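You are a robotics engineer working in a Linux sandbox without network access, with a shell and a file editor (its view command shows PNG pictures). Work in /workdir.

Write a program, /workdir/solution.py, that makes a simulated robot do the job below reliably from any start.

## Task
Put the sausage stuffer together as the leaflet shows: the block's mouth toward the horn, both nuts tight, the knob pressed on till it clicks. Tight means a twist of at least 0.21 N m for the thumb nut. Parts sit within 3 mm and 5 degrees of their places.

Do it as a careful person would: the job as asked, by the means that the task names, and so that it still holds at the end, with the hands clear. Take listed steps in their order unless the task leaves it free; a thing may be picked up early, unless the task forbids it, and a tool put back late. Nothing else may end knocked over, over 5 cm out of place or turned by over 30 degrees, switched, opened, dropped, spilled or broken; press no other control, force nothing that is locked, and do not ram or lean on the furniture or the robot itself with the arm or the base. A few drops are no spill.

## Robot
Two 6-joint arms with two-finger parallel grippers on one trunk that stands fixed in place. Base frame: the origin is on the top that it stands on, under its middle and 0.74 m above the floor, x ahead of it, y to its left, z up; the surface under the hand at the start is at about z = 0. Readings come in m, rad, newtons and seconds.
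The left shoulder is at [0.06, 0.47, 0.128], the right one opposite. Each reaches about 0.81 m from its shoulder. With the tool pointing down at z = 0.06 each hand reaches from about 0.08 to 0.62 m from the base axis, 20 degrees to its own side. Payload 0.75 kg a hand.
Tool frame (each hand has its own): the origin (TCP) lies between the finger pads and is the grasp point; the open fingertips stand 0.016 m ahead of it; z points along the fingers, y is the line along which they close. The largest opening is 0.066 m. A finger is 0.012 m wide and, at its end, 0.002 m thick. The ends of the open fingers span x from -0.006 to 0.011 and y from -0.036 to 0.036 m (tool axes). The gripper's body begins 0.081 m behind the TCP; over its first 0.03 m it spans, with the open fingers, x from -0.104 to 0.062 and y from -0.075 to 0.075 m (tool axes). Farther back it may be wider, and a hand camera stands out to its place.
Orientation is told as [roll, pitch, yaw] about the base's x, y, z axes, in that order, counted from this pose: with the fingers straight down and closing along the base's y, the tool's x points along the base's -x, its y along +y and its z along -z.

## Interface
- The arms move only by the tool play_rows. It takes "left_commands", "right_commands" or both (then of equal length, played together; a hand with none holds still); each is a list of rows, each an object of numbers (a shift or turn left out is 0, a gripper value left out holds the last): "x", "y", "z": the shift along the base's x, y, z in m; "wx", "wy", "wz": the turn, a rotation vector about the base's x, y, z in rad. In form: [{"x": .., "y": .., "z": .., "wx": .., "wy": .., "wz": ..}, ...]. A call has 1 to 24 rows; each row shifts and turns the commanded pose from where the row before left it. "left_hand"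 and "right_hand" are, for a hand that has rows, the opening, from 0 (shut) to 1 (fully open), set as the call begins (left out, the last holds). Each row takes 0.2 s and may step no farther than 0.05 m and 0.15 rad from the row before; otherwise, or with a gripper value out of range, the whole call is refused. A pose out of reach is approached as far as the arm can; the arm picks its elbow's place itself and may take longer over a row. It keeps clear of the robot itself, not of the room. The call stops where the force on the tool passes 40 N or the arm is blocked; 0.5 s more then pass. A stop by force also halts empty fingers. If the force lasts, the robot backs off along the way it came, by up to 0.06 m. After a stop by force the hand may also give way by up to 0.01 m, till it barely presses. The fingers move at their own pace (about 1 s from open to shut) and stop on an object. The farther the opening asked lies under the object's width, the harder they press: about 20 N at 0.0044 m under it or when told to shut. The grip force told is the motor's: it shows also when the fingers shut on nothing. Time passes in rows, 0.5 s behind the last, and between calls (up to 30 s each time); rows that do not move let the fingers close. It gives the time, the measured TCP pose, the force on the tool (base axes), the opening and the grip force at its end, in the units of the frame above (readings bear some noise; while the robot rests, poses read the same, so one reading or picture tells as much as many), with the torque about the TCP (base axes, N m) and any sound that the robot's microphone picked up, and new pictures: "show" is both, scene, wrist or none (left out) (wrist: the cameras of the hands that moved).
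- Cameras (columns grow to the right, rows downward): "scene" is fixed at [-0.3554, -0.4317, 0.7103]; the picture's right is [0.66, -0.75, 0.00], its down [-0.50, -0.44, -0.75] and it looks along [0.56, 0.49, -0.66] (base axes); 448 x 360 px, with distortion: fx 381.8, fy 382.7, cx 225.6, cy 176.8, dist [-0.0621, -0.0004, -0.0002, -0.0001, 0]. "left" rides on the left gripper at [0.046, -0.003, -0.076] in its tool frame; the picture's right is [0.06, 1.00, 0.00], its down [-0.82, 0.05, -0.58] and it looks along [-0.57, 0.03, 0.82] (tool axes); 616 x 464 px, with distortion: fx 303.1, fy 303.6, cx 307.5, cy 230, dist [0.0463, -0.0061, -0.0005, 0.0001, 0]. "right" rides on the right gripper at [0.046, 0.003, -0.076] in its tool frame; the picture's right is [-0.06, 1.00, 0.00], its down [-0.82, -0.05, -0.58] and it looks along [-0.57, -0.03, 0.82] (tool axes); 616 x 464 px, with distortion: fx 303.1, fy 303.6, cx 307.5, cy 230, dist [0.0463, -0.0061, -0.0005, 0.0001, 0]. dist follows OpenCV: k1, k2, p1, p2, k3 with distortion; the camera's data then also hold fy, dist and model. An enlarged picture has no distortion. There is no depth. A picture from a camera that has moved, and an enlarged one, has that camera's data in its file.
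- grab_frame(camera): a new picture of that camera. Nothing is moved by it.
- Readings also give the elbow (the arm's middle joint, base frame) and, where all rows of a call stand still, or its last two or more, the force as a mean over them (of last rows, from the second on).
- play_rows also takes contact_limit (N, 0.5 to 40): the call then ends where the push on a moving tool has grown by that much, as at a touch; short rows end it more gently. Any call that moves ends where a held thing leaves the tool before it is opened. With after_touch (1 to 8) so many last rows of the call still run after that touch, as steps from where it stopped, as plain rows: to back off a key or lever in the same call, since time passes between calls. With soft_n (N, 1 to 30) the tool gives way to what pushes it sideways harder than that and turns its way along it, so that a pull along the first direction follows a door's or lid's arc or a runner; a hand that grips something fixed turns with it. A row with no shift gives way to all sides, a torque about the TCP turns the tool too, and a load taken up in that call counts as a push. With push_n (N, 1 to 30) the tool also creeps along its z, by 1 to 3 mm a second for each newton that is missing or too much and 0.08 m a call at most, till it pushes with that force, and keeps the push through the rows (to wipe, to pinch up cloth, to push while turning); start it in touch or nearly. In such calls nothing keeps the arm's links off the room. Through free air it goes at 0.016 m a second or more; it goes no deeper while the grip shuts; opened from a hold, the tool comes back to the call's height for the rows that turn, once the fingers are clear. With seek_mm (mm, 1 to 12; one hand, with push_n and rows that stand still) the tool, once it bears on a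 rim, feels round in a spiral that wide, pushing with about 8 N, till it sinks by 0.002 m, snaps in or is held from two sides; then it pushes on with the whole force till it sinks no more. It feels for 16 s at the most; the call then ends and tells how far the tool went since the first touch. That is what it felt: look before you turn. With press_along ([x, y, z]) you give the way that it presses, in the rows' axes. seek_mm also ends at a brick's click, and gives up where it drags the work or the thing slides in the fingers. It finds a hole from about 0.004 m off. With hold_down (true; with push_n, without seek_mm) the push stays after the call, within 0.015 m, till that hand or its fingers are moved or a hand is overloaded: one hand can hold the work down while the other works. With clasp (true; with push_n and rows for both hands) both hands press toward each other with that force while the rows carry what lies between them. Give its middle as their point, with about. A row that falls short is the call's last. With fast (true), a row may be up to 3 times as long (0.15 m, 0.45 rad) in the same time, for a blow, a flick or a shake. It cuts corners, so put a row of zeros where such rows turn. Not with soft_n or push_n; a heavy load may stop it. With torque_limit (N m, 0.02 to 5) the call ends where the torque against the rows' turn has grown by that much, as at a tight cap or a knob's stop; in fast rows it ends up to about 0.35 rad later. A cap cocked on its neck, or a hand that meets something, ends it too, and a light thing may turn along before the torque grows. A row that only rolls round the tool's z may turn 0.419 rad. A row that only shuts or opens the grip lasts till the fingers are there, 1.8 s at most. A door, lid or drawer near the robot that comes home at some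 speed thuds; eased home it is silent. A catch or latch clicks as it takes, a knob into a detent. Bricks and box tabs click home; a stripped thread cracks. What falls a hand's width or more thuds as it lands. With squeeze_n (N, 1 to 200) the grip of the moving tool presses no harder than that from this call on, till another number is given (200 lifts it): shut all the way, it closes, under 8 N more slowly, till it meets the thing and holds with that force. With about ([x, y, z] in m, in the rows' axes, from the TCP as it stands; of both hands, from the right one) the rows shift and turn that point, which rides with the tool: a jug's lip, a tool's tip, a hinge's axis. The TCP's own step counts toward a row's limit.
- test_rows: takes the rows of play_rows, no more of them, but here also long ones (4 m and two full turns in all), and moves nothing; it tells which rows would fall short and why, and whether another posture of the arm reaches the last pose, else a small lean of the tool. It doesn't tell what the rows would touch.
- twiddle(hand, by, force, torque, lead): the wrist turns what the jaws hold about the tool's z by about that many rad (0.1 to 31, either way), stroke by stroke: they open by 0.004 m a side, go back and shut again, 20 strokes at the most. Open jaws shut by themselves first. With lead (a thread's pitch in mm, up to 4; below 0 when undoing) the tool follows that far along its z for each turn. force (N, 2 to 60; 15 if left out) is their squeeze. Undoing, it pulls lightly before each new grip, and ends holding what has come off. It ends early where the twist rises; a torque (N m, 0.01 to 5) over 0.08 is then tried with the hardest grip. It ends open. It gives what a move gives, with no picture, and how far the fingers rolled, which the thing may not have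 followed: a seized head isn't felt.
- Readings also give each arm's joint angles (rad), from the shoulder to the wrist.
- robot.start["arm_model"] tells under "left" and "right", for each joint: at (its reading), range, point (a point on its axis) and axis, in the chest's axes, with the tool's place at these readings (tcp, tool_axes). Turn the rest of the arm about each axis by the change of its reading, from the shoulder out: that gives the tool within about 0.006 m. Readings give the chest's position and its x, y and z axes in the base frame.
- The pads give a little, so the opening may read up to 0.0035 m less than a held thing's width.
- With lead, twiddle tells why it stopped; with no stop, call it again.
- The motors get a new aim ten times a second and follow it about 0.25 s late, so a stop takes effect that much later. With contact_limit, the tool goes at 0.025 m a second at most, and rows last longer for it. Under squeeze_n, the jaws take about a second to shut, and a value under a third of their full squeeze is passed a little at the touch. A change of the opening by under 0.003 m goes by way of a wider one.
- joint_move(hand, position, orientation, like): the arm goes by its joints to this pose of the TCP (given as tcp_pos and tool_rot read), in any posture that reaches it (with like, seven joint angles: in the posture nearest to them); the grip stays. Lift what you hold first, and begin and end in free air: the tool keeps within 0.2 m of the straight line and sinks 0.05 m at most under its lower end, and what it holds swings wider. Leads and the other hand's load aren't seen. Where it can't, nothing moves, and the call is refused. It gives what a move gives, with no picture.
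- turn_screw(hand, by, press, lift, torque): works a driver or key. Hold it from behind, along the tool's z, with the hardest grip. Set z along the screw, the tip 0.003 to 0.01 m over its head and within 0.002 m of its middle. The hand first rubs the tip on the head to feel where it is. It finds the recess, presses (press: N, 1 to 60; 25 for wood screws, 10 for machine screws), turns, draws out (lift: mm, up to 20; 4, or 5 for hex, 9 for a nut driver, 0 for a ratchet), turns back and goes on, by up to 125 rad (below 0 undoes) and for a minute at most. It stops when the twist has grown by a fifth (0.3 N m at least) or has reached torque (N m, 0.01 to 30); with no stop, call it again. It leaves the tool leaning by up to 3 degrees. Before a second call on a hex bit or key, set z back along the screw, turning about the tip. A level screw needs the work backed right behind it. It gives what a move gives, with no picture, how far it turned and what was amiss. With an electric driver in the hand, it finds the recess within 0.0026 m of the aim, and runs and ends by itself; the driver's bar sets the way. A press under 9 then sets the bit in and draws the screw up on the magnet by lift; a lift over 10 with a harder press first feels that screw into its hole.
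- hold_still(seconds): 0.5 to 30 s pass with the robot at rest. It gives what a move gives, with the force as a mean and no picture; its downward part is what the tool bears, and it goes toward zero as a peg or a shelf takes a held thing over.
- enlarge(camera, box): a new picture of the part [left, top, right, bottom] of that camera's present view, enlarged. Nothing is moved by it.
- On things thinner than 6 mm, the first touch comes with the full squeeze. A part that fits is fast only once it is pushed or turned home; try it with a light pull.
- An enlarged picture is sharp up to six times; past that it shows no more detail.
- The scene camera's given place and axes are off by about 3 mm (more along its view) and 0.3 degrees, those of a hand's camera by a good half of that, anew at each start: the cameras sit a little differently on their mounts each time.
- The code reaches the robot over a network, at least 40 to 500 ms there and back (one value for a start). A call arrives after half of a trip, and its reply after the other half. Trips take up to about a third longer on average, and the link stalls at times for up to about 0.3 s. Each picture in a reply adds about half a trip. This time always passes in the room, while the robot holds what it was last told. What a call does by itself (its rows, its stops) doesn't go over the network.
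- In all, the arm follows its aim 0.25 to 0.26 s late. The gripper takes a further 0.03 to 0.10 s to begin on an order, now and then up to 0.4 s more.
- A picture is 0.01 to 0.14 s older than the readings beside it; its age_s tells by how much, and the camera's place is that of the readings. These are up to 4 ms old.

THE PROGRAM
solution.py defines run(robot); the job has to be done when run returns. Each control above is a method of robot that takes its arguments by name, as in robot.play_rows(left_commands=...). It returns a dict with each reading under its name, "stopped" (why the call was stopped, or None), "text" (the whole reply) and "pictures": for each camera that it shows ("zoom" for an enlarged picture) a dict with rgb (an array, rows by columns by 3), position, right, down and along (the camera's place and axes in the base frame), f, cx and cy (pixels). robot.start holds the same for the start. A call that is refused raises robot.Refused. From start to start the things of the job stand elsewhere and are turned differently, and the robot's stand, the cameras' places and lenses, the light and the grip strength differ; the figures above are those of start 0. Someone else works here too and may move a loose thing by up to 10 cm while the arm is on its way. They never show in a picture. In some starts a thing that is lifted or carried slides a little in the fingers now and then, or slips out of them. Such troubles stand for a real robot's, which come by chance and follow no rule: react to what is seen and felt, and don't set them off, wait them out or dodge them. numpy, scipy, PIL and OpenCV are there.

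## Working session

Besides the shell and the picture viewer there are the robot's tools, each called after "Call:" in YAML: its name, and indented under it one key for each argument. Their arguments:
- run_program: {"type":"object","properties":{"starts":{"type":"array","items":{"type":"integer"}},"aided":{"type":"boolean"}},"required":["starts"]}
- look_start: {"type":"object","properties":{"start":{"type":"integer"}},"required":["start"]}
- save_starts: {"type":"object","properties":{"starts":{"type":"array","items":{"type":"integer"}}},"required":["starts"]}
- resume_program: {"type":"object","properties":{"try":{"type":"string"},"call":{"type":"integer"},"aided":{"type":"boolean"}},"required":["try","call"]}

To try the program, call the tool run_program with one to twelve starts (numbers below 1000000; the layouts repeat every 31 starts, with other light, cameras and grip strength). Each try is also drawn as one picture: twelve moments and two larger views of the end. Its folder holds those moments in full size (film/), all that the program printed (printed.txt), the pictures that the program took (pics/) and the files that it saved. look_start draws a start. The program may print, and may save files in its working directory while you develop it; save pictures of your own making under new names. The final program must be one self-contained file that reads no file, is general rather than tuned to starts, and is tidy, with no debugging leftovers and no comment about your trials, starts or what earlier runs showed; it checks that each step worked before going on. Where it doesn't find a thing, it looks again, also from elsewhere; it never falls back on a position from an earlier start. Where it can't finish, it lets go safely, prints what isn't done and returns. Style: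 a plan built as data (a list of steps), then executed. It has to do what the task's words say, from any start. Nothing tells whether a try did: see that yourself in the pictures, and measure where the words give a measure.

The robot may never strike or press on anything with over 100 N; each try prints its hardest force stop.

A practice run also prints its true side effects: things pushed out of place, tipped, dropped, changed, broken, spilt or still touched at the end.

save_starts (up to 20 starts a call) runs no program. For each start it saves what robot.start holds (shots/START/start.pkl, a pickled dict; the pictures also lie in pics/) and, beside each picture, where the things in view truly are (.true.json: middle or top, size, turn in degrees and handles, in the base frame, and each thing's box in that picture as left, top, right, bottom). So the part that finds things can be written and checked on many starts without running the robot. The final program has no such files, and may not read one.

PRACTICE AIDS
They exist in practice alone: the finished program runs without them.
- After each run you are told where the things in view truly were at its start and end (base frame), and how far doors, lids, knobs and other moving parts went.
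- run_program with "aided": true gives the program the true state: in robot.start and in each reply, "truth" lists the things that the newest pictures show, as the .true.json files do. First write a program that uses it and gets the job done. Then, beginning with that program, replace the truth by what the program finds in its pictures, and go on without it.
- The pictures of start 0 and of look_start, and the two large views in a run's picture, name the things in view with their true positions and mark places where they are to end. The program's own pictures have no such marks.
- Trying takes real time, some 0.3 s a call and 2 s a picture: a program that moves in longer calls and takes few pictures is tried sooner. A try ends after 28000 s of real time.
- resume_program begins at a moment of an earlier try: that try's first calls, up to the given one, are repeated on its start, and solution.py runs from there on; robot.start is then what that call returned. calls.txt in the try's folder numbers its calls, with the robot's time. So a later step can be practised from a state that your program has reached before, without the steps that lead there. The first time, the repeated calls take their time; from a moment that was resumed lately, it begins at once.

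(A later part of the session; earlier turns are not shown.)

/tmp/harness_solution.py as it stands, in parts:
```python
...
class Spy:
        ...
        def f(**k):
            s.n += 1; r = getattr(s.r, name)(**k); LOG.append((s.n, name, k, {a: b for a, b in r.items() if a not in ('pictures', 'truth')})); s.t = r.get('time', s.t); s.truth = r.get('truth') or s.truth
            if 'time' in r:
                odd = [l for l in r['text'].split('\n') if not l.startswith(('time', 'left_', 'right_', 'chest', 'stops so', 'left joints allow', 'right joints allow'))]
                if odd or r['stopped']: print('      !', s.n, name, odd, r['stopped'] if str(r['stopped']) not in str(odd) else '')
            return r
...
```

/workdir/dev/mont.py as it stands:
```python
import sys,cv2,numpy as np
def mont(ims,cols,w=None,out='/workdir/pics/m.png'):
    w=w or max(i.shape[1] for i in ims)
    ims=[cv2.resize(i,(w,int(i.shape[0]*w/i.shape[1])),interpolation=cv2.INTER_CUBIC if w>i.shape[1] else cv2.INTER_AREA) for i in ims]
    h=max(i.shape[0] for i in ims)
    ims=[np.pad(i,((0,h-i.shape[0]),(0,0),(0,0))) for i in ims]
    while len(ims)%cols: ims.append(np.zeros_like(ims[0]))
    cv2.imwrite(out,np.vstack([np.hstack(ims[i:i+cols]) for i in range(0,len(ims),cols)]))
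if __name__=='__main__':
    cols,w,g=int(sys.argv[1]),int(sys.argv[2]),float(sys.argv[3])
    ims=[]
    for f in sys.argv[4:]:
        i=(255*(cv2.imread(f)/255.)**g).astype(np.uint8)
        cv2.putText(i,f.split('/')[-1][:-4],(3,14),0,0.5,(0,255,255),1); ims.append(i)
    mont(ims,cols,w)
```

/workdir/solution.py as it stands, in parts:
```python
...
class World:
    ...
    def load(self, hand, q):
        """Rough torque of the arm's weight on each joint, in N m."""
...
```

Call:
run_program:
  starts: [20,21,22,23,24,25,26,27,28,29,30]

```text
start 20: the program ran to its end; ended at 895 s after 676 calls; force stops 0; side effects: none; picture: runs/042_start20/film.png
truly, at the start (base frame, m): stuffer base middle [0.155, 0.041, 0.1], turned -84.0 degrees; outlet block middle [0.076, 0.211, 0.031], turned -1.0 degrees; stuffing horn middle [0.049, -0.237, 0.027], turned 0.0 degrees; stuffer barrel middle [0.204, 0.319, 0.06], turned -91.0 degrees; plunger middle [0.203, 0.209, 0.098], turned -91.0 degrees; barrel lid middle [0.082, 0.321, 0.023], turned -91.0 degrees; spacer sleeve middle [0.226, -0.169, 0.04], turned -90.0 degrees; spacer sleeve middle [0.226, -0.234, 0.04], turned -90.0 degrees; cross bar middle [0.105, -0.243, 0.024], turned -90.0 degrees; guide bush middle [0.226, -0.304, 0.021], turned -90.0 degrees; thumb nut middle [0.166, -0.169, 0.019], turned 90.0 degrees; thumb nut middle [0.166, -0.234, 0.019], turned 90.0 degrees; palm knob middle [0.163, -0.304, 0.031], turned 90.0 degrees; sausage stuffer leaflet middle [0.415, -0.059, 0.133], turned -95.0 degrees; fittings board middle [0.141, -0.244, 0.014], turned -90.0 degrees; barrel board middle [0.141, 0.265, 0.005], turned -91.0 degrees
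truly, at the end (base frame, m): stuffer base middle [0.155, 0.041, 0.1], turned -84.0 degrees; outlet block middle [0.174, 0.043, 0.037], turned -84.0 degrees; stuffing horn middle [0.107, 0.037, 0.035], turned -84.0 degrees; stuffer barrel middle [0.174, 0.043, 0.1], turned -113.0 degrees; plunger middle [0.175, 0.044, 0.146], turned -100.0 degrees; barrel lid middle [0.175, 0.044, 0.157], turned -84.0 degrees; spacer sleeve middle [0.181, -0.02, 0.14], turned -68.0 degrees; spacer sleeve middle [0.167, 0.107, 0.14], turned 128.0 degrees; cross bar middle [0.174, 0.044, 0.177], turned -84.0 degrees; guide bush middle [0.174, 0.044, 0.184], turned -24.0 degrees; thumb nut middle [0.167, 0.107, 0.192], turned 117.0 degrees; thumb nut middle [0.18, -0.02, 0.192], turned 112.0 degrees; palm knob middle [0.175, 0.044, 0.239], turned 111.0 degrees; sausage stuffer leaflet middle [0.415, -0.059, 0.133], turned -95.0 degrees; barrel board middle [0.141, 0.265, 0.005], turned -91.0 degrees; fittings board middle [0.14, -0.244, 0.014], turned -90.0 degrees
Nut 1 is tight at a reading of 0.42 N m.
Nut 2 is tight at a reading of 0.40 N m.
The stuffer is put together.

start 21: the program ran to its end; ended at 854 s after 661 calls; force stops 0; side effects: none; picture: runs/042_start21/film.png
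truly, at the start (base frame, m): stuffer base middle [0.139, 0.047, 0.1], turned -94.0 degrees; outlet block middle [0.078, 0.225, 0.031], turned -4.0 degrees; stuffing horn middle [0.048, -0.223, 0.027], turned 0.0 degrees; stuffer barrel middle [0.213, 0.325, 0.06], turned -94.0 degrees; plunger middle [0.205, 0.215, 0.098], turned -94.0 degrees; barrel lid middle [0.092, 0.334, 0.023], turned -94.0 degrees; spacer sleeve middle [0.225, -0.155, 0.04], turned -90.0 degrees; spacer sleeve middle [0.225, -0.22, 0.04], turned -90.0 degrees; cross bar middle [0.104, -0.23, 0.024], turned -90.0 degrees; guide bush middle [0.225, -0.29, 0.021], turned -90.0 degrees; thumb nut middle [0.165, -0.155, 0.019], turned 90.0 degrees; thumb nut middle [0.165, -0.22, 0.019], turned 90.0 degrees; palm knob middle [0.162, -0.29, 0.031], turned 90.0 degrees; sausage stuffer leaflet middle [0.418, 0.107, 0.133], turned -89.0 degrees; fittings board middle [0.14, -0.23, 0.014], turned -90.0 degrees; barrel board middle [0.147, 0.275, 0.005], turned -94.0 degrees
truly, at the end (base frame, m): stuffer base middle [0.139, 0.047, 0.1], turned -94.0 degrees; outlet block middle [0.158, 0.045, 0.037], turned -94.0 degrees; stuffing horn middle [0.092, 0.051, 0.035], turned -94.0 degrees; stuffer barrel middle [0.158, 0.045, 0.1], turned -127.0 degrees; plunger middle [0.159, 0.045, 0.146], turned -112.0 degrees; barrel lid middle [0.159, 0.045, 0.157], turned -98.0 degrees; spacer sleeve middle [0.163, 0.109, 0.14], turned -39.0 degrees; spacer sleeve middle [0.153, -0.018, 0.14], turned -63.0 degrees; cross bar middle [0.158, 0.045, 0.177], turned -95.0 degrees; guide bush middle [0.159, 0.046, 0.184], turned -35.0 degrees; thumb nut middle [0.162, 0.109, 0.192], turned 35.0 degrees; thumb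 nut middle [0.153, -0.018, 0.192], turned 54.0 degrees; palm knob middle [0.159, 0.045, 0.239], turned 101.0 degrees; fittings board middle [0.14, -0.23, 0.014], turned -90.0 degrees; barrel board middle [0.147, 0.275, 0.005], turned -94.0 degrees; sausage stuffer leaflet middle [0.418, 0.107, 0.133], turned -89.0 degrees
Nut 1 is tight at a reading of 0.39 N m.
Nut 2 is tight at a reading of 0.37 N m.
The stuffer is put together.

start 22: the program ran to its end; ended at 1145 s after 671 calls; force stops 0; side effects: none; picture: runs/042_start22/film.png
truly, at the start (base frame, m): stuffer base middle [0.196, 0.017, 0.1], turned -101.0 degrees; outlet block middle [0.075, 0.215, 0.031], turned 0.0 degrees; stuffing horn middle [0.067, -0.203, 0.027], turned -6.0 degrees; stuffer barrel middle [0.202, 0.325, 0.06], turned -90.0 degrees; plunger middle [0.202, 0.215, 0.098], turned -90.0 degrees; barrel lid middle [0.08, 0.325, 0.023], turned -90.0 degrees; spacer sleeve middle [0.25, -0.153, 0.04], turned -96.0 degrees; spacer sleeve middle [0.243, -0.218, 0.04], turned -96.0 degrees; cross bar middle [0.122, -0.215, 0.024], turned -96.0 degrees; guide bush middle [0.236, -0.287, 0.021], turned -96.0 degrees; thumb nut middle [0.19, -0.147, 0.019], turned 84.0 degrees; thumb nut middle [0.183, -0.212, 0.019], turned 84.0 degrees; palm knob middle [0.173, -0.281, 0.031], turned 84.0 degrees; sausage stuffer leaflet middle [0.416, -0.005, 0.133], turned -86.0 degrees; fittings board middle [0.157, -0.219, 0.014], turned -96.0 degrees; blue dish cloth middle [0.331, -0.522, 0.019], its own corners [[0.221, -0.568, 0.006], [0.315, -0.485, 0.001], [0.454, -0.451, 0.001], [0.329, -0.576, 0.001]], 34% lying open
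truly, at the end (base frame, m): stuffer base middle [0.196, 0.018, 0.1], turned -101.0 degrees; outlet block middle [0.215, 0.014, 0.037], turned -101.0 degrees; stuffing horn middle [0.149, 0.027, 0.035], turned -101.0 degrees; stuffer barrel middle [0.215, 0.014, 0.1], turned -132.0 degrees; plunger middle [0.215, 0.015, 0.146], turned -101.0 degrees; barrel lid middle [0.215, 0.015, 0.157], turned 155.0 degrees; spacer sleeve middle [0.226, 0.077, 0.14], turned -91.0 degrees; spacer sleeve middle [0.203, -0.048, 0.14], turned -77.0 degrees; cross bar middle [0.215, 0.015, 0.177], turned -101.0 degrees; guide bush middle [0.216, 0.015, 0.184], turned -57.0 degrees; thumb nut middle [0.227, 0.077, 0.192], turned 22.0 degrees; thumb nut middle [0.202, -0.049, 0.192], turned 61.0 degrees; palm knob middle [0.216, 0.015, 0.239], turned 103.0 degrees; sausage stuffer leaflet middle [0.416, -0.005, 0.133], turned -86.0 degrees; fittings board middle [0.157, -0.219, 0.014], turned -96.0 degrees; barrel board middle [0.14, 0.27, 0.005], turned -90.0 degrees
Nut 1 is tight at a reading of 0.41 N m.
Nut 2 is tight at a reading of 0.38 N m.
The stuffer is put together.

start 23: the program ran to its end; ended at 1208 s after 700 calls; force stops 0; side effects: none; picture: runs/042_start23/film.png
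truly, at the start (base frame, m): stuffer base middle [0.205, 0.024, 0.1], turned -92.0 degrees; outlet block middle [0.075, 0.215, 0.031], turned 0.0 degrees; stuffing horn middle [0.075, -0.207, 0.027], turned -8.0 degrees; stuffer barrel middle [0.202, 0.325, 0.06], turned -90.0 degrees; plunger middle [0.202, 0.215, 0.098], turned -90.0 degrees; barrel lid middle [0.08, 0.325, 0.023], turned -90.0 degrees; spacer sleeve middle [0.26, -0.164, 0.04], turned -98.0 degrees; spacer sleeve middle [0.251, -0.228, 0.04], turned -98.0 degrees; cross bar middle [0.13, -0.221, 0.024], turned -98.0 degrees; guide bush middle [0.241, -0.297, 0.021], turned -98.0 degrees; thumb nut middle [0.2, -0.155, 0.019], turned 82.0 degrees; thumb nut middle [0.191, -0.22, 0.019], turned 82.0 degrees; palm knob middle [0.179, -0.289, 0.031], turned 82.0 degrees; sausage stuffer leaflet middle [0.427, 0.064, 0.133], turned -90.0 degrees; blue dish cloth middle [0.331, -0.522, 0.019], its own corners [[0.221, -0.568, 0.006], [0.315, -0.485, 0.001], [0.454, -0.451, 0.001], [0.329, -0.577, 0.001]], 34% lying open; fittings board middle [0.165, -0.226, 0.014], turned -98.0 degrees
truly, at the end (base frame, m): stuffer base middle [0.205, 0.024, 0.1], turned -92.0 degrees; outlet block middle [0.224, 0.023, 0.037], turned -92.0 degrees; stuffing horn middle [0.157, 0.025, 0.035], turned -92.0 degrees; stuffer barrel middle [0.225, 0.022, 0.1], turned -125.0 degrees; plunger middle [0.225, 0.022, 0.146], turned -92.0 degrees; barrel lid middle [0.225, 0.022, 0.157], turned -76.0 degrees; spacer sleeve middle [0.226, 0.087, 0.14], turned 109.0 degrees; spacer sleeve middle [0.222, -0.041, 0.14], turned -81.0 degrees; cross bar middle [0.224, 0.023, 0.177], turned -92.0 degrees; guide bush middle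 [0.225, 0.023, 0.184], turned -47.0 degrees; thumb nut middle [0.222, -0.041, 0.192], turned 30.0 degrees; thumb nut middle [0.226, 0.087, 0.192], turned 57.0 degrees; palm knob middle [0.225, 0.022, 0.239], turned 96.0 degrees; fittings board middle [0.165, -0.227, 0.014], turned -98.0 degrees; sausage stuffer leaflet middle [0.427, 0.064, 0.133], turned -90.0 degrees; barrel board middle [0.14, 0.27, 0.005], turned -90.0 degrees
Nut 1 is tight at a reading of 0.39 N m.
Nut 2 is tight at a reading of 0.37 N m.
The stuffer is put together.

start 24: the program ran to its end; ended at 898 s after 677 calls; force stops 0; side effects: none; picture: runs/042_start24/film.png
truly, at the start (base frame, m): stuffer base middle [0.159, 0.005, 0.1], turned -76.0 degrees; outlet block middle [0.075, 0.215, 0.031], turned 0.0 degrees; stuffing horn middle [0.05, -0.244, 0.027], turned 4.0 degrees; stuffer barrel middle [0.202, 0.325, 0.06], turned -90.0 degrees; plunger middle [0.202, 0.215, 0.098], turned -90.0 degrees; barrel lid middle [0.08, 0.325, 0.023], turned -90.0 degrees; spacer sleeve middle [0.221, -0.164, 0.04], turned -86.0 degrees; spacer sleeve middle [0.226, -0.228, 0.04], turned -86.0 degrees; cross bar middle [0.106, -0.247, 0.024], turned -86.0 degrees; guide bush middle [0.231, -0.298, 0.021], turned -86.0 degrees; thumb nut middle [0.162, -0.168, 0.019], turned 94.0 degrees; thumb nut middle [0.166, -0.233, 0.019], turned 94.0 degrees; palm knob middle [0.168, -0.303, 0.031], turned 94.0 degrees; sausage stuffer leaflet middle [0.406, -0.044, 0.133], turned -97.0 degrees; blue dish cloth middle [0.331, -0.522, 0.019], its own corners [[0.221, -0.568, 0.006], [0.315, -0.485, 0.001], [0.454, -0.451, 0.001], [0.329, -0.577, 0.001]], 34% lying open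; barrel board middle [0.14, 0.27, 0.005], turned -90.0 degrees
truly, at the end (base frame, m): stuffer base middle [0.16, 0.005, 0.1], turned -76.0 degrees; outlet block middle [0.178, 0.009, 0.037], turned -76.0 degrees; stuffing horn middle [0.113, -0.007, 0.035], turned -76.0 degrees; stuffer barrel middle [0.179, 0.009, 0.1], turned -103.0 degrees; plunger middle [0.179, 0.009, 0.146], turned -106.0 degrees; barrel lid middle [0.179, 0.009, 0.157], turned -90.0 degrees; spacer sleeve middle [0.163, 0.072, 0.14], turned 122.0 degrees; spacer sleeve middle [0.193, -0.053, 0.14], turned -71.0 degrees; cross bar middle [0.178, 0.009, 0.177], turned -76.0 degrees; guide bush middle [0.18, 0.009, 0.184], turned -32.0 degrees; thumb nut middle [0.193, -0.053, 0.192], turned 49.0 degrees; thumb nut middle [0.162, 0.071, 0.192], turned 26.0 degrees; palm knob middle [0.179, 0.009, 0.239], turned 107.0 degrees; sausage stuffer leaflet middle [0.406, -0.044, 0.133], turned -97.0 degrees; fittings board middle [0.142, -0.244, 0.014], turned -86.0 degrees; barrel board middle [0.14, 0.27, 0.005], turned -90.0 degrees
Nut 1 is tight at a reading of 0.39 N m.
Nut 2 is tight at a reading of 0.39 N m.
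The stuffer is put together.

start 25: the program ran to its end; ended at 993 s after 671 calls; force stops 0; side effects: none; picture: runs/042_start25/film.png
truly, at the start (base frame, m): stuffer base middle [0.166, 0.004, 0.1], turned -71.0 degrees; outlet block middle [0.075, 0.215, 0.031], turned 0.0 degrees; stuffing horn middle [0.059, -0.233, 0.027], turned 3.0 degrees; stuffer barrel middle [0.202, 0.325, 0.06], turned -90.0 degrees; plunger middle [0.202, 0.215, 0.098], turned -90.0 degrees; barrel lid middle [0.08, 0.325, 0.023], turned -90.0 degrees; spacer sleeve middle [0.232, -0.155, 0.04], turned -87.0 degrees; spacer sleeve middle [0.236, -0.22, 0.04], turned -87.0 degrees; cross bar middle [0.115, -0.237, 0.024], turned -87.0 degrees; guide bush middle [0.24, -0.29, 0.021], turned -87.0 degrees; thumb nut middle [0.172, -0.159, 0.019], turned 93.0 degrees; thumb nut middle [0.176, -0.224, 0.019], turned 93.0 degrees; palm knob middle [0.177, -0.294, 0.031], turned 93.0 degrees; sausage stuffer leaflet middle [0.401, 0.031, 0.133], turned -90.0 degrees; fittings board middle [0.151, -0.235, 0.014], turned -87.0 degrees; blue dish cloth middle [0.331, -0.522, 0.019], its own corners [[0.221, -0.568, 0.006], [0.315, -0.485, 0.001], [0.454, -0.451, 0.001], [0.329, -0.577, 0.001]], 34% lying open
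truly, at the end (base frame, m): stuffer base middle [0.167, 0.003, 0.1], turned -71.0 degrees; outlet block middle [0.184, 0.009, 0.037], turned -71.0 degrees; stuffing horn middle [0.12, -0.012, 0.035], turned -71.0 degrees; stuffer barrel middle [0.184, 0.009, 0.1], turned -135.0 degrees; plunger middle [0.183, 0.009, 0.146], turned -101.0 degrees; barrel lid middle [0.183, 0.009, 0.157], turned -84.0 degrees; spacer sleeve middle [0.163, 0.07, 0.14], turned 126.0 degrees; spacer sleeve middle [0.205, -0.051, 0.14], turned -67.0 degrees; cross bar middle [0.183, 0.01, 0.177], turned -71.0 degrees; guide bush middle [0.183, 0.009, 0.184], turned -26.0 degrees; thumb nut middle [0.163, 0.07, 0.192], turned 13.0 degrees; thumb nut middle [0.205, -0.051, 0.192], turned 15.0 degrees; palm knob middle [0.183, 0.009, 0.239], turned 112.0 degrees; fittings board middle [0.15, -0.235, 0.014], turned -87.0 degrees; sausage stuffer leaflet middle [0.401, 0.031, 0.133], turned -90.0 degrees; barrel board middle [0.14, 0.27, 0.005], turned -90.0 degrees
Nut 1 is tight at a reading of 0.37 N m.
Nut 2 is tight at a reading of 0.39 N m.
The stuffer is put together.

start 26: the program ran to its end; ended at 970 s after 692 calls; force stops 0; side effects: none; picture: runs/042_start26/film.png
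truly, at the start (base frame, m): stuffer base middle [0.138, 0.037, 0.1], turned -95.0 degrees; outlet block middle [0.075, 0.215, 0.031], turned 0.0 degrees; stuffing horn middle [0.074, -0.208, 0.027], turned -8.0 degrees; stuffer barrel middle [0.202, 0.325, 0.06], turned -90.0 degrees; plunger middle [0.202, 0.215, 0.098], turned -90.0 degrees; barrel lid middle [0.08, 0.325, 0.023], turned -90.0 degrees; spacer sleeve middle [0.259, -0.163, 0.04], turned -98.0 degrees; spacer sleeve middle [0.25, -0.228, 0.04], turned -98.0 degrees; cross bar middle [0.129, -0.222, 0.024], turned -98.0 degrees; guide bush middle [0.241, -0.297, 0.021], turned -98.0 degrees; thumb nut middle [0.199, -0.155, 0.019], turned 82.0 degrees; thumb nut middle [0.191, -0.22, 0.019], turned 82.0 degrees; palm knob middle [0.179, -0.289, 0.031], turned 82.0 degrees; sausage stuffer leaflet middle [0.421, -0.013, 0.133], turned -92.0 degrees; blue dish cloth middle [0.331, -0.522, 0.019], its own corners [[0.221, -0.568, 0.006], [0.315, -0.485, 0.001], [0.454, -0.451, 0.001], [0.329, -0.576, 0.001]], 34% lying open; barrel board middle [0.14, 0.27, 0.005], turned -90.0 degrees
truly, at the end (base frame, m): stuffer base middle [0.138, 0.037, 0.1], turned -95.0 degrees; outlet block middle [0.156, 0.035, 0.037], turned -95.0 degrees; stuffing horn middle [0.091, 0.041, 0.035], turned -95.0 degrees; stuffer barrel middle [0.157, 0.035, 0.1], turned -110.0 degrees; plunger middle [0.157, 0.036, 0.146], turned -109.0 degrees; barrel lid middle [0.157, 0.036, 0.157], turned -95.0 degrees; spacer sleeve middle [0.162, 0.099, 0.14], turned -73.0 degrees; spacer sleeve middle [0.151, -0.029, 0.14], turned -73.0 degrees; cross bar middle [0.157, 0.036, 0.177], turned -95.0 degrees; guide bush middle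 [0.157, 0.035, 0.184], turned -50.0 degrees; thumb nut middle [0.162, 0.099, 0.192], turned -48.0 degrees; thumb nut middle [0.151, -0.029, 0.192], turned 67.0 degrees; palm knob middle [0.157, 0.036, 0.239], turned 108.0 degrees; sausage stuffer leaflet middle [0.421, -0.013, 0.133], turned -92.0 degrees; fittings board middle [0.165, -0.227, 0.014], turned -98.0 degrees; barrel board middle [0.14, 0.27, 0.005], turned -90.0 degrees
Nut 1 is tight at a reading of 0.42 N m.
Nut 2 is tight at a reading of 0.38 N m.
The stuffer is put together.

start 27: the program ran to its end; ended at 880 s after 678 calls; force stops 0; side effects: none; picture: runs/042_start27/film.png
truly, at the start (base frame, m): stuffer base middle [0.204, 0.042, 0.1], turned -80.0 degrees; outlet block middle [0.075, 0.215, 0.031], turned 0.0 degrees; stuffing horn middle [0.05, -0.233, 0.027], turned 4.0 degrees; stuffer barrel middle [0.202, 0.325, 0.06], turned -90.0 degrees; plunger middle [0.202, 0.215, 0.098], turned -90.0 degrees; barrel lid middle [0.08, 0.325, 0.023], turned -90.0 degrees; spacer sleeve middle [0.221, -0.151, 0.04], turned -86.0 degrees; spacer sleeve middle [0.226, -0.216, 0.04], turned -86.0 degrees; cross bar middle [0.106, -0.235, 0.024], turned -86.0 degrees; guide bush middle [0.231, -0.286, 0.021], turned -86.0 degrees; thumb nut middle [0.162, -0.156, 0.019], turned 94.0 degrees; thumb nut middle [0.166, -0.221, 0.019], turned 94.0 degrees; palm knob middle [0.168, -0.291, 0.031], turned 94.0 degrees; sausage stuffer leaflet middle [0.416, 0.11, 0.133], turned -88.0 degrees; fittings board middle [0.142, -0.232, 0.014], turned -86.0 degrees; blue dish cloth middle [0.331, -0.522, 0.019], its own corners [[0.221, -0.568, 0.006], [0.315, -0.485, 0.001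], [0.454, -0.451, 0.001], [0.329, -0.577, 0.001]], 34% lying open
truly, at the end (base frame, m): stuffer base middle [0.204, 0.042, 0.1], turned -80.0 degrees; outlet block middle [0.223, 0.045, 0.037], turned -80.0 degrees; stuffing horn middle [0.157, 0.034, 0.035], turned -80.0 degrees; stuffer barrel middle [0.223, 0.045, 0.1], turned -126.0 degrees; plunger middle [0.223, 0.046, 0.146], turned -94.0 degrees; barrel lid middle [0.224, 0.046, 0.157], turned -79.0 degrees; spacer sleeve middle [0.211, 0.108, 0.14], turned -79.0 degrees; spacer sleeve middle [0.234, -0.017, 0.14], turned -75.0 degrees; cross bar middle [0.223, 0.046, 0.177], turned 100.0 degrees; guide bush middle [0.223, 0.046, 0.184], turned -14.0 degrees; thumb nut middle [0.211, 0.108, 0.192], turned 69.0 degrees; thumb nut middle [0.234, -0.018, 0.192], turned 137.0 degrees; palm knob middle [0.223, 0.046, 0.239], turned 104.0 degrees; barrel board middle [0.14, 0.27, 0.005], turned -90.0 degrees; sausage stuffer leaflet middle [0.416, 0.11, 0.133], turned -88.0 degrees; fittings board middle [0.142, -0.234, 0.014], turned -86.0 degrees
Nut 1 is tight at a reading of 0.44 N m.
Nut 2 is tight at a reading of 0.40 N m.
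The stuffer is put together.

start 28: the program ran to its end; ended at 1155 s after 694 calls; force stops 0; side effects: none; picture: runs/042_start28/film.png
truly, at the start (base frame, m): stuffer base middle [0.149, 0.005, 0.1], turned -89.0 degrees; outlet block middle [0.075, 0.215, 0.031], turned 0.0 degrees; stuffing horn middle [0.07, -0.247, 0.027], turned 6.0 degrees; stuffer barrel middle [0.202, 0.325, 0.06], turned -90.0 degrees; plunger middle [0.202, 0.215, 0.098], turned -90.0 degrees; barrel lid middle [0.08, 0.325, 0.023], turned -90.0 degrees; spacer sleeve middle [0.24, -0.162, 0.04], turned -84.0 degrees; spacer sleeve middle [0.246, -0.226, 0.04], turned -84.0 degrees; cross bar middle [0.127, -0.248, 0.024], turned -84.0 degrees; guide bush middle [0.253, -0.296, 0.021], turned -84.0 degrees; thumb nut middle [0.18, -0.168, 0.019], turned 96.0 degrees; thumb nut middle [0.186, -0.232, 0.019], turned 96.0 degrees; palm knob middle [0.19, -0.302, 0.031], turned 96.0 degrees; sausage stuffer leaflet middle [0.411, 0.142, 0.133], turned -94.0 degrees; fittings board middle [0.163, -0.245, 0.014], turned -84.0 degrees; blue dish cloth middle [0.331, -0.522, 0.019], its own corners [[0.221, -0.568, 0.006], [0.315, -0.485, 0.001], [0.454, -0.451, 0.001], [0.329, -0.576, 0.001]], 34% lying open
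truly, at the end (base frame, m): stuffer base middle [0.15, 0.005, 0.1], turned -89.0 degrees; outlet block middle [0.169, 0.005, 0.037], turned -89.0 degrees; stuffing horn middle [0.102, 0.005, 0.035], turned -89.0 degrees; stuffer barrel middle [0.169, 0.006, 0.1], turned -134.0 degrees; plunger middle [0.17, 0.006, 0.146], turned -104.0 degrees; barrel lid middle [0.17, 0.006, 0.157], turned -88.0 degrees; spacer sleeve middle [0.167, 0.07, 0.14], turned -55.0 degrees; spacer sleeve middle [0.17, -0.058, 0.14], turned -66.0 degrees; cross bar middle [0.169, 0.006, 0.177], turned -89.0 degrees; guide bush middle [0.17, 0.006, 0.184], turned -43.0 degrees; thumb nut middle [0.167, 0.07, 0.192], turned 6.0 degrees; thumb nut middle [0.17, -0.058, 0.192], turned 87.0 degrees; palm knob middle [0.17, 0.006, 0.239], turned 112.0 degrees; fittings board middle [0.162, -0.246, 0.014], turned -84.0 degrees; barrel board middle [0.14, 0.27, 0.005], turned -90.0 degrees; sausage stuffer leaflet middle [0.411, 0.142, 0.133], turned -94.0 degrees
Nut 1 is tight at a reading of 0.41 N m.
Nut 2 is tight at a reading of 0.37 N m.
The stuffer is put together.

start 29: the program ran to its end; ended at 1016 s after 801 calls; force stops 0; side effects: none; picture: runs/042_start29/film.png
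truly, at the start (base frame, m): stuffer base middle [0.16, 0.026, 0.1], turned -68.0 degrees; outlet block middle [0.075, 0.215, 0.031], turned 0.0 degrees; stuffing horn middle [0.053, -0.236, 0.027], turned 5.0 degrees; stuffer barrel middle [0.202, 0.325, 0.06], turned -90.0 degrees; plunger middle [0.202, 0.215, 0.098], turned -90.0 degrees; barrel lid middle [0.08, 0.325, 0.023], turned -90.0 degrees; spacer sleeve middle [0.224, -0.154, 0.04], turned -85.0 degrees; spacer sleeve middle [0.229, -0.219, 0.04], turned -85.0 degrees; cross bar middle [0.109, -0.238, 0.024], turned -85.0 degrees; guide bush middle [0.235, -0.288, 0.021], turned -85.0 degrees; thumb nut middle [0.164, -0.159, 0.019], turned 95.0 degrees; thumb nut middle [0.169, -0.223, 0.019], turned 95.0 degrees; palm knob middle [0.172, -0.293, 0.031], turned 95.0 degrees; sausage stuffer leaflet middle [0.4, -0.036, 0.133], turned -86.0 degrees; fittings board middle [0.145, -0.235, 0.014], turned -85.0 degrees; barrel board middle [0.14, 0.27, 0.005], turned -90.0 degrees
truly, at the end (base frame, m): stuffer base middle [0.16, 0.025, 0.1], turned -69.0 degrees; outlet block middle [0.177, 0.031, 0.037], turned -69.0 degrees; stuffing horn middle [0.116, 0.008, 0.035], turned -69.0 degrees; stuffer barrel middle [0.178, 0.031, 0.1], turned -131.0 degrees; plunger middle [0.178, 0.03, 0.146], turned -99.0 degrees; barrel lid middle [0.178, 0.03, 0.157], turned -83.0 degrees; spacer sleeve middle [0.155, 0.092, 0.14], turned 129.0 degrees; spacer sleeve middle [0.201, -0.028, 0.14], turned -58.0 degrees; cross bar middle [0.178, 0.031, 0.177], turned -69.0 degrees; guide bush middle [0.178, 0.03, 0.184], turned -24.0 degrees; thumb nut middle [0.154, 0.092, 0.192], turned 21.0 degrees; thumb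 nut middle [0.201, -0.028, 0.192], turned 58.0 degrees; palm knob middle [0.178, 0.03, 0.239], turned 116.0 degrees; sausage stuffer leaflet middle [0.4, -0.036, 0.133], turned -86.0 degrees; fittings board middle [0.145, -0.236, 0.014], turned -85.0 degrees; barrel board middle [0.14, 0.27, 0.005], turned -90.0 degrees
fit block: the block is not in its place
Nut 1 is tight at a reading of 0.39 N m.
Nut 2 is tight at a reading of 0.38 N m.
The stuffer is put together.

start 30: the program ran to its end; ended at 1246 s after 698 calls; force stops 0; side effects: none; picture: runs/042_start30/film.png
truly, at the start (base frame, m): stuffer base middle [0.194, 0.003, 0.1], turned -81.0 degrees; outlet block middle [0.075, 0.215, 0.031], turned 0.0 degrees; stuffing horn middle [0.072, -0.23, 0.027], turned -1.0 degrees; stuffer barrel middle [0.202, 0.325, 0.06], turned -90.0 degrees; plunger middle [0.202, 0.215, 0.098], turned -90.0 degrees; barrel lid middle [0.08, 0.325, 0.023], turned -90.0 degrees; spacer sleeve middle [0.251, -0.165, 0.04], turned -91.0 degrees; spacer sleeve middle [0.249, -0.23, 0.04], turned -91.0 degrees; cross bar middle [0.128, -0.237, 0.024], turned -91.0 degrees; guide bush middle [0.248, -0.3, 0.021], turned -91.0 degrees; thumb nut middle [0.191, -0.164, 0.019], turned 89.0 degrees; thumb nut middle [0.189, -0.229, 0.019], turned 89.0 degrees; palm knob middle [0.185, -0.299, 0.031], turned 89.0 degrees; sausage stuffer leaflet middle [0.417, -0.039, 0.133], turned -95.0 degrees; fittings board middle [0.164, -0.238, 0.014], turned -91.0 degrees; barrel board middle [0.14, 0.27, 0.005], turned -90.0 degrees
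truly, at the end (base frame, m): stuffer base middle [0.195, 0.003, 0.1], turned -82.0 degrees; outlet block middle [0.213, 0.005, 0.037], turned -82.0 degrees; stuffing horn middle [0.147, -0.003, 0.035], turned -82.0 degrees; stuffer barrel middle [0.213, 0.005, 0.1], turned -128.0 degrees; plunger middle [0.212, 0.005, 0.146], turned -97.0 degrees; barrel lid middle [0.213, 0.006, 0.157], turned 39.0 degrees; spacer sleeve middle [0.204, 0.068, 0.14], turned 110.0 degrees; spacer sleeve middle [0.222, -0.057, 0.14], turned -81.0 degrees; cross bar middle [0.213, 0.006, 0.177], turned -82.0 degrees; guide bush middle [0.213, 0.006, 0.184], turned -24.0 degrees; thumb nut middle [0.204, 0.069, 0.192], turned 95.0 degrees; thumb nut middle [0.222, -0.058, 0.192], turned 75.0 degrees; palm knob middle [0.212, 0.005, 0.239], turned 98.0 degrees; sausage stuffer leaflet middle [0.417, -0.039, 0.133], turned -95.0 degrees; fittings board middle [0.164, -0.239, 0.014], turned -91.0 degrees; barrel board middle [0.14, 0.27, 0.005], turned -90.0 degrees
Nut 1 is tight at a reading of 0.41 N m.
Nut 2 is tight at a reading of 0.38 N m.
The stuffer is put together.
```

View /workdir/runs/042_start29/film.png

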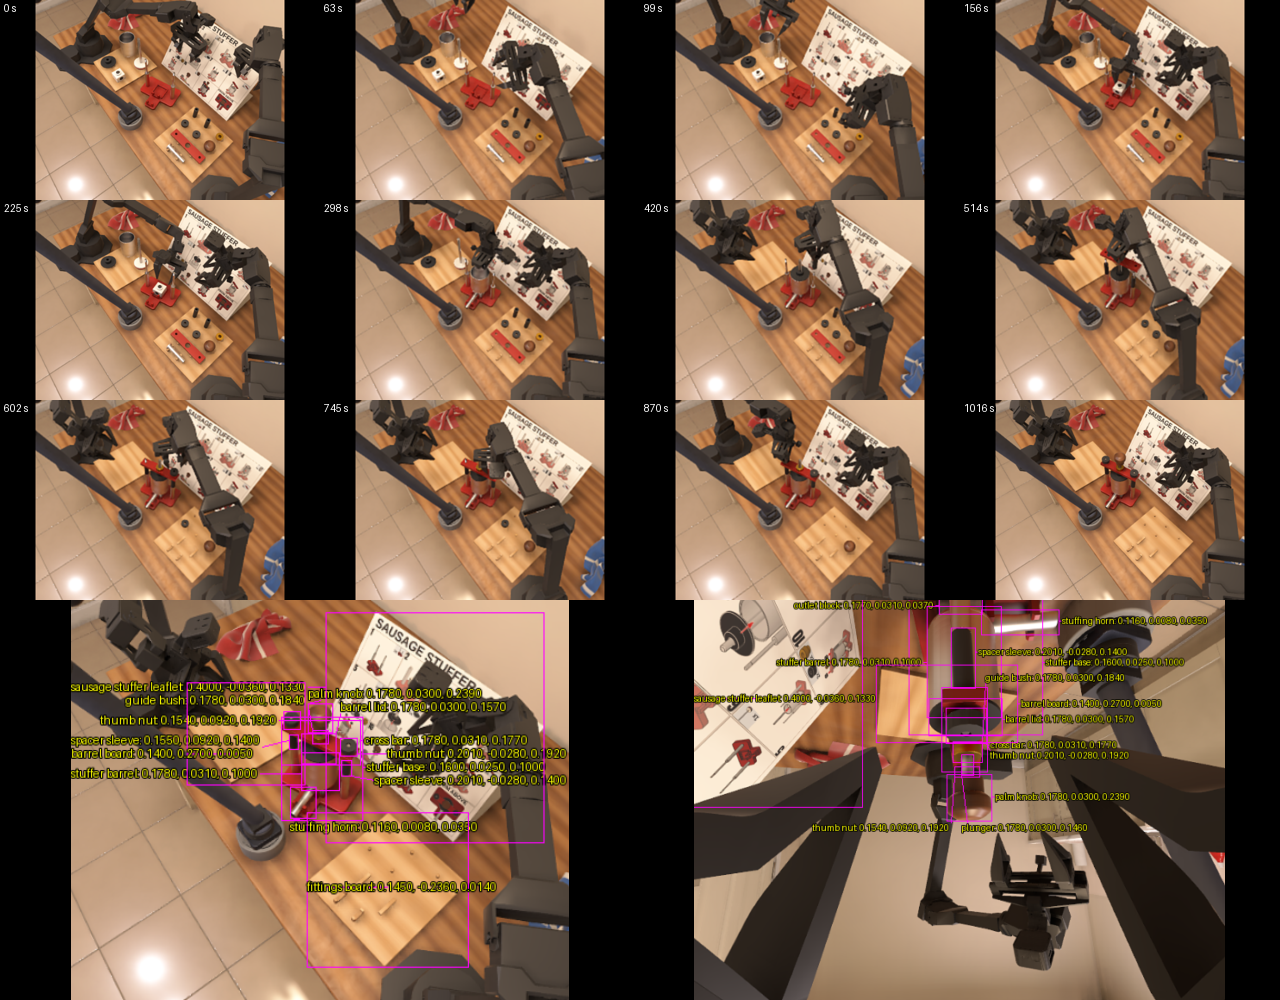

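```bash
cd /workdir; sed -n '40,235p' runs/042_start29/calls.txt | awk '{c=substr($4,1,1); if(c!="p") printf " %s%s ",c,$1; else printf "."} END{print ""}'; ls runs/042_start29/pics | grep png | sed -n '30,80p' | tr '\n' ' '
```

```text
 g40  e41  e42  e43  e44  e45  e46  e47  e48  e49  e50 . g52  e53  g54 .. g57 . t59  g60 . g62 .... g67  e68 .. g71  e72  e73 ................... g93  e94  e95 ........................ g120  e121  e122  g123  e124  e125 ... e129  g130 . g132 . t134  g135 . g137 .... g142 . e144 .. g147  e148  e149 .................. g168  e169  e170  g171 .. g174 . t176  g177 . g179 ... g183  e184 .. g187  e188  e189 .............. g204  e205  e206  g207 . g209 . t211  g212 . g214 ... g218  e219 .. g222  e223  e224 ......... g234  e235 
056_zoom.png 057_zoom.png 058_zoom.png 059_zoom.png 060_zoom.png 062_zoom.png 063_zoom.png 065_right.png 066_zoom.png 068_scene.png 072_right.png 076_left.png 078_left.png 084_left.png 085_zoom.png 089_left.png 090_zoom.png 091_zoom.png 113_left.png 114_zoom.png 115_zoom.png 143_left.png 144_zoom.png 145_zoom.png 146_left.png 147_zoom.png 148_zoom.png 153_zoom.png 154_scene.png 156_right.png 159_left.png 161_left.png 167_left.png 169_zoom.png 172_left.png 173_zoom.png 174_zoom.png 195_left.png 196_zoom.png 197_zoom.png 198_scene.png 201_left.png 205_right.png 207_right.png 211_right.png 212_zoom.png 216_right.png 217_zoom.png 218_zoom.png 234_right.png 235_zoom.png 
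```

```bash
cd /workdir && rm -f pics/m.png && python3 dev/mont.py 3 520 1 runs/042_start29/pics/{114_zoom,144_zoom,196_zoom,115_zoom,145_zoom,197_zoom}.png
```

```text
(no output)
```

View /workdir/pics/m.png

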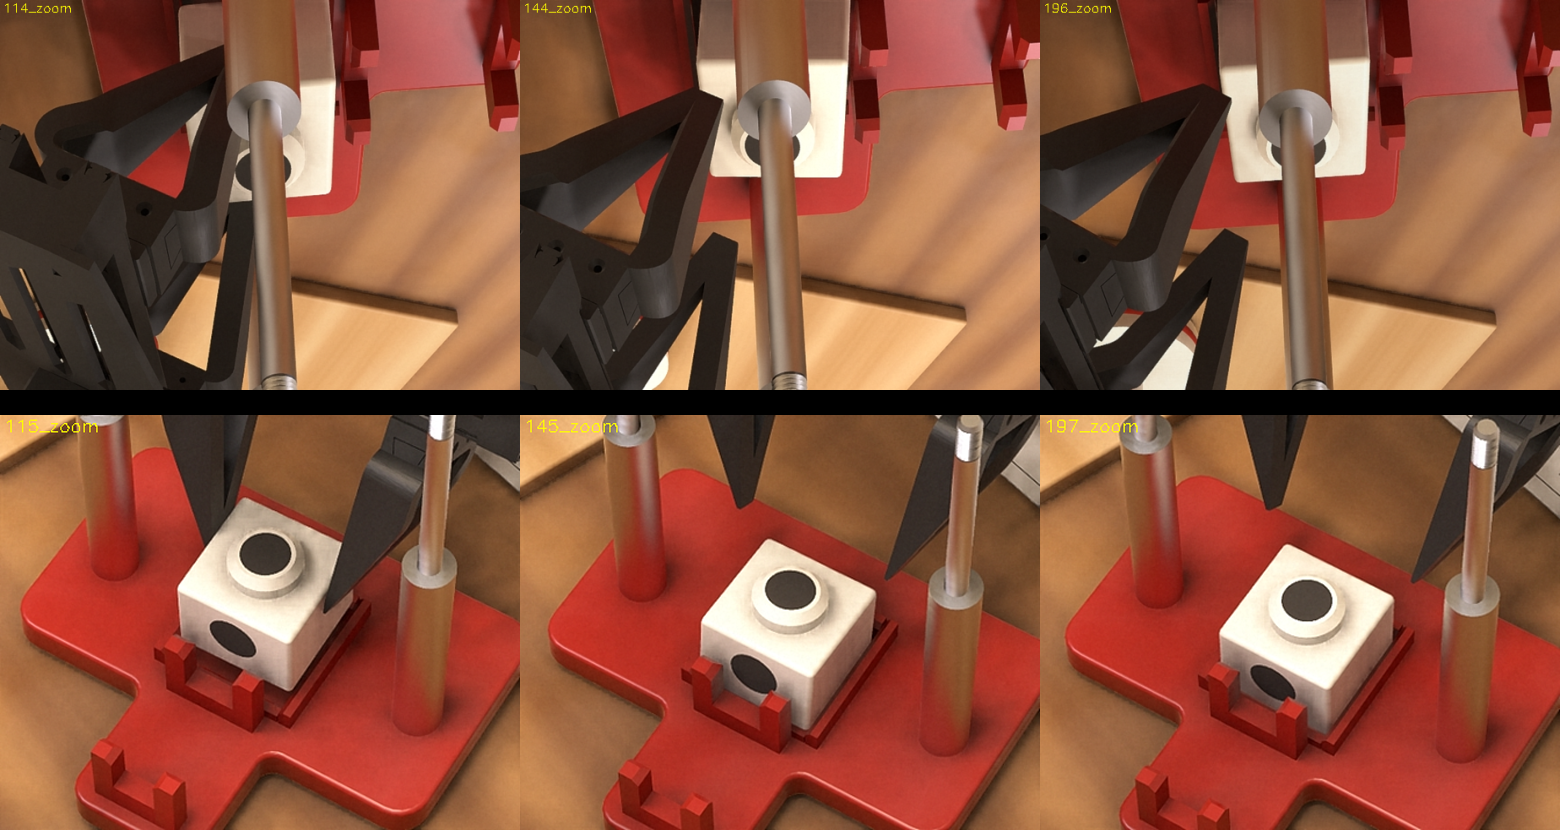

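```bash
cd /workdir && rm -f pics/m.png && F=$(python3 - <<'EOF'
import glob,json
for d in sorted(glob.glob('/workdir/runs/042_*')):
    js=sorted(glob.glob(d+'/pics/*_zoom.json'),key=lambda f:int(f.split('/')[-1].split('_')[0]))[-3:]
    def pos(f):
        j=json.load(open(f)); j=j.get('camera',j) if isinstance(j.get('camera'),dict) else j
        return (j.get('position') or j.get('pos'))[0]
    print(min(js,key=pos)[:-5]+'.png')
EOF
) && python3 dev/mont.py 4 420 1 $F; md5sum solution.py dev/clean_042.py
```

```text
a03cfe2d65e5120e466b5221e1dfb834  solution.py
a03cfe2d65e5120e466b5221e1dfb834  dev/clean_042.py
```

View /workdir/pics/m.png

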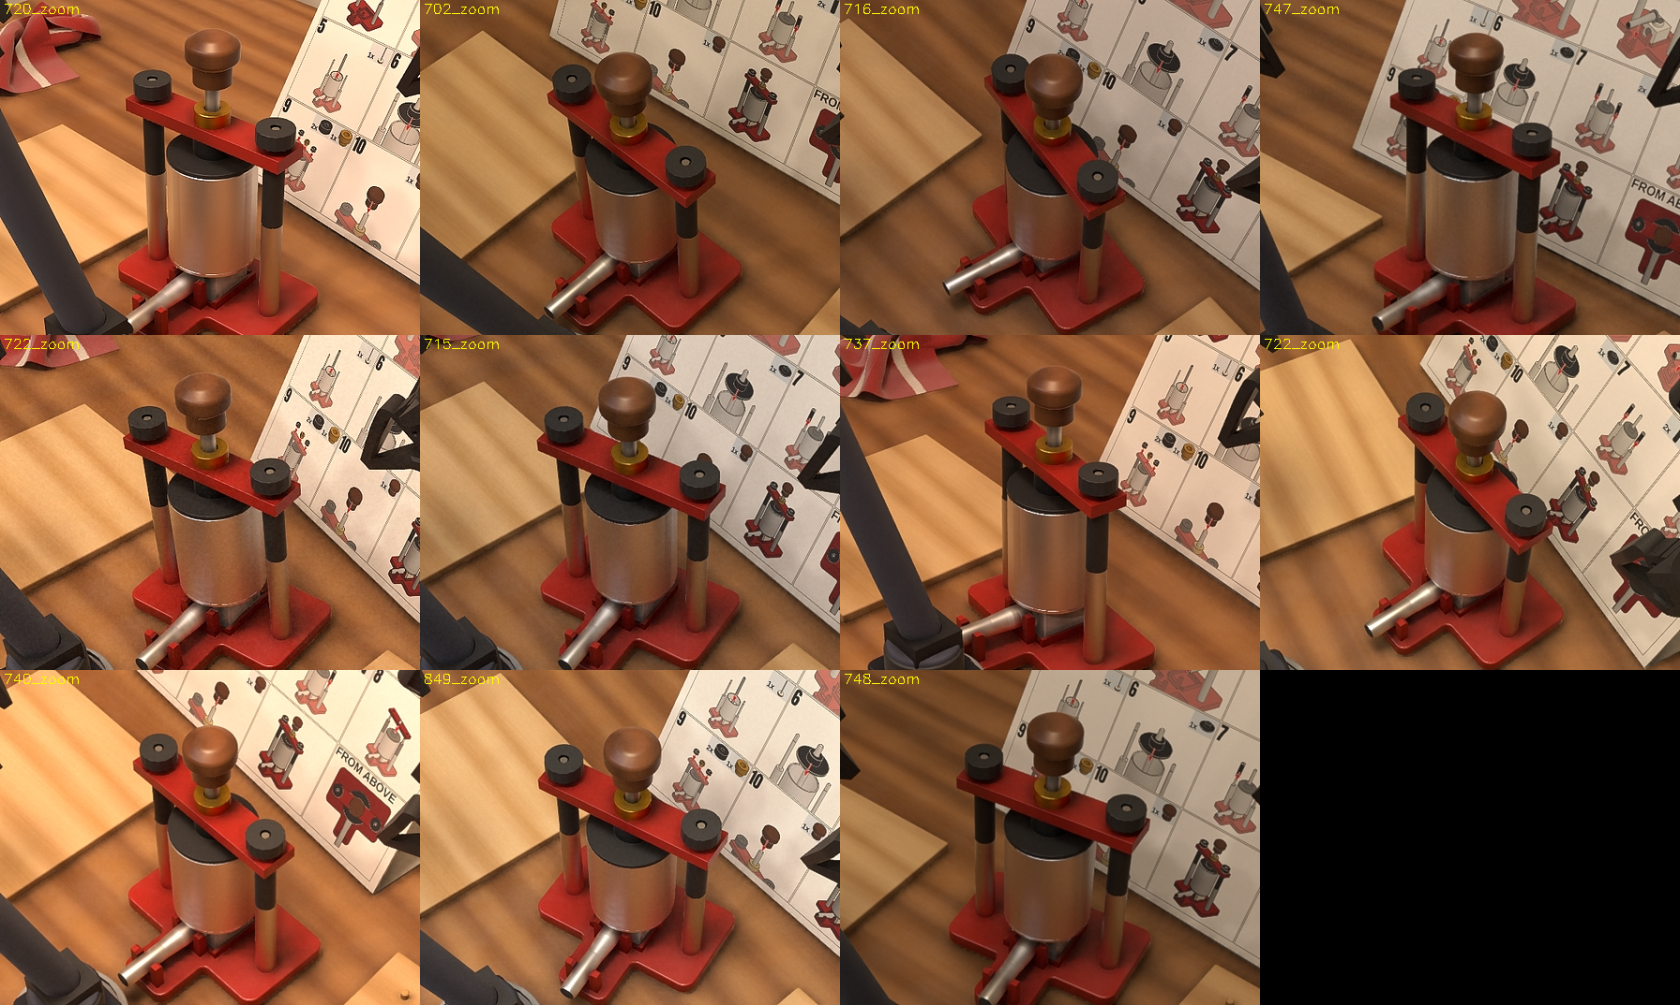

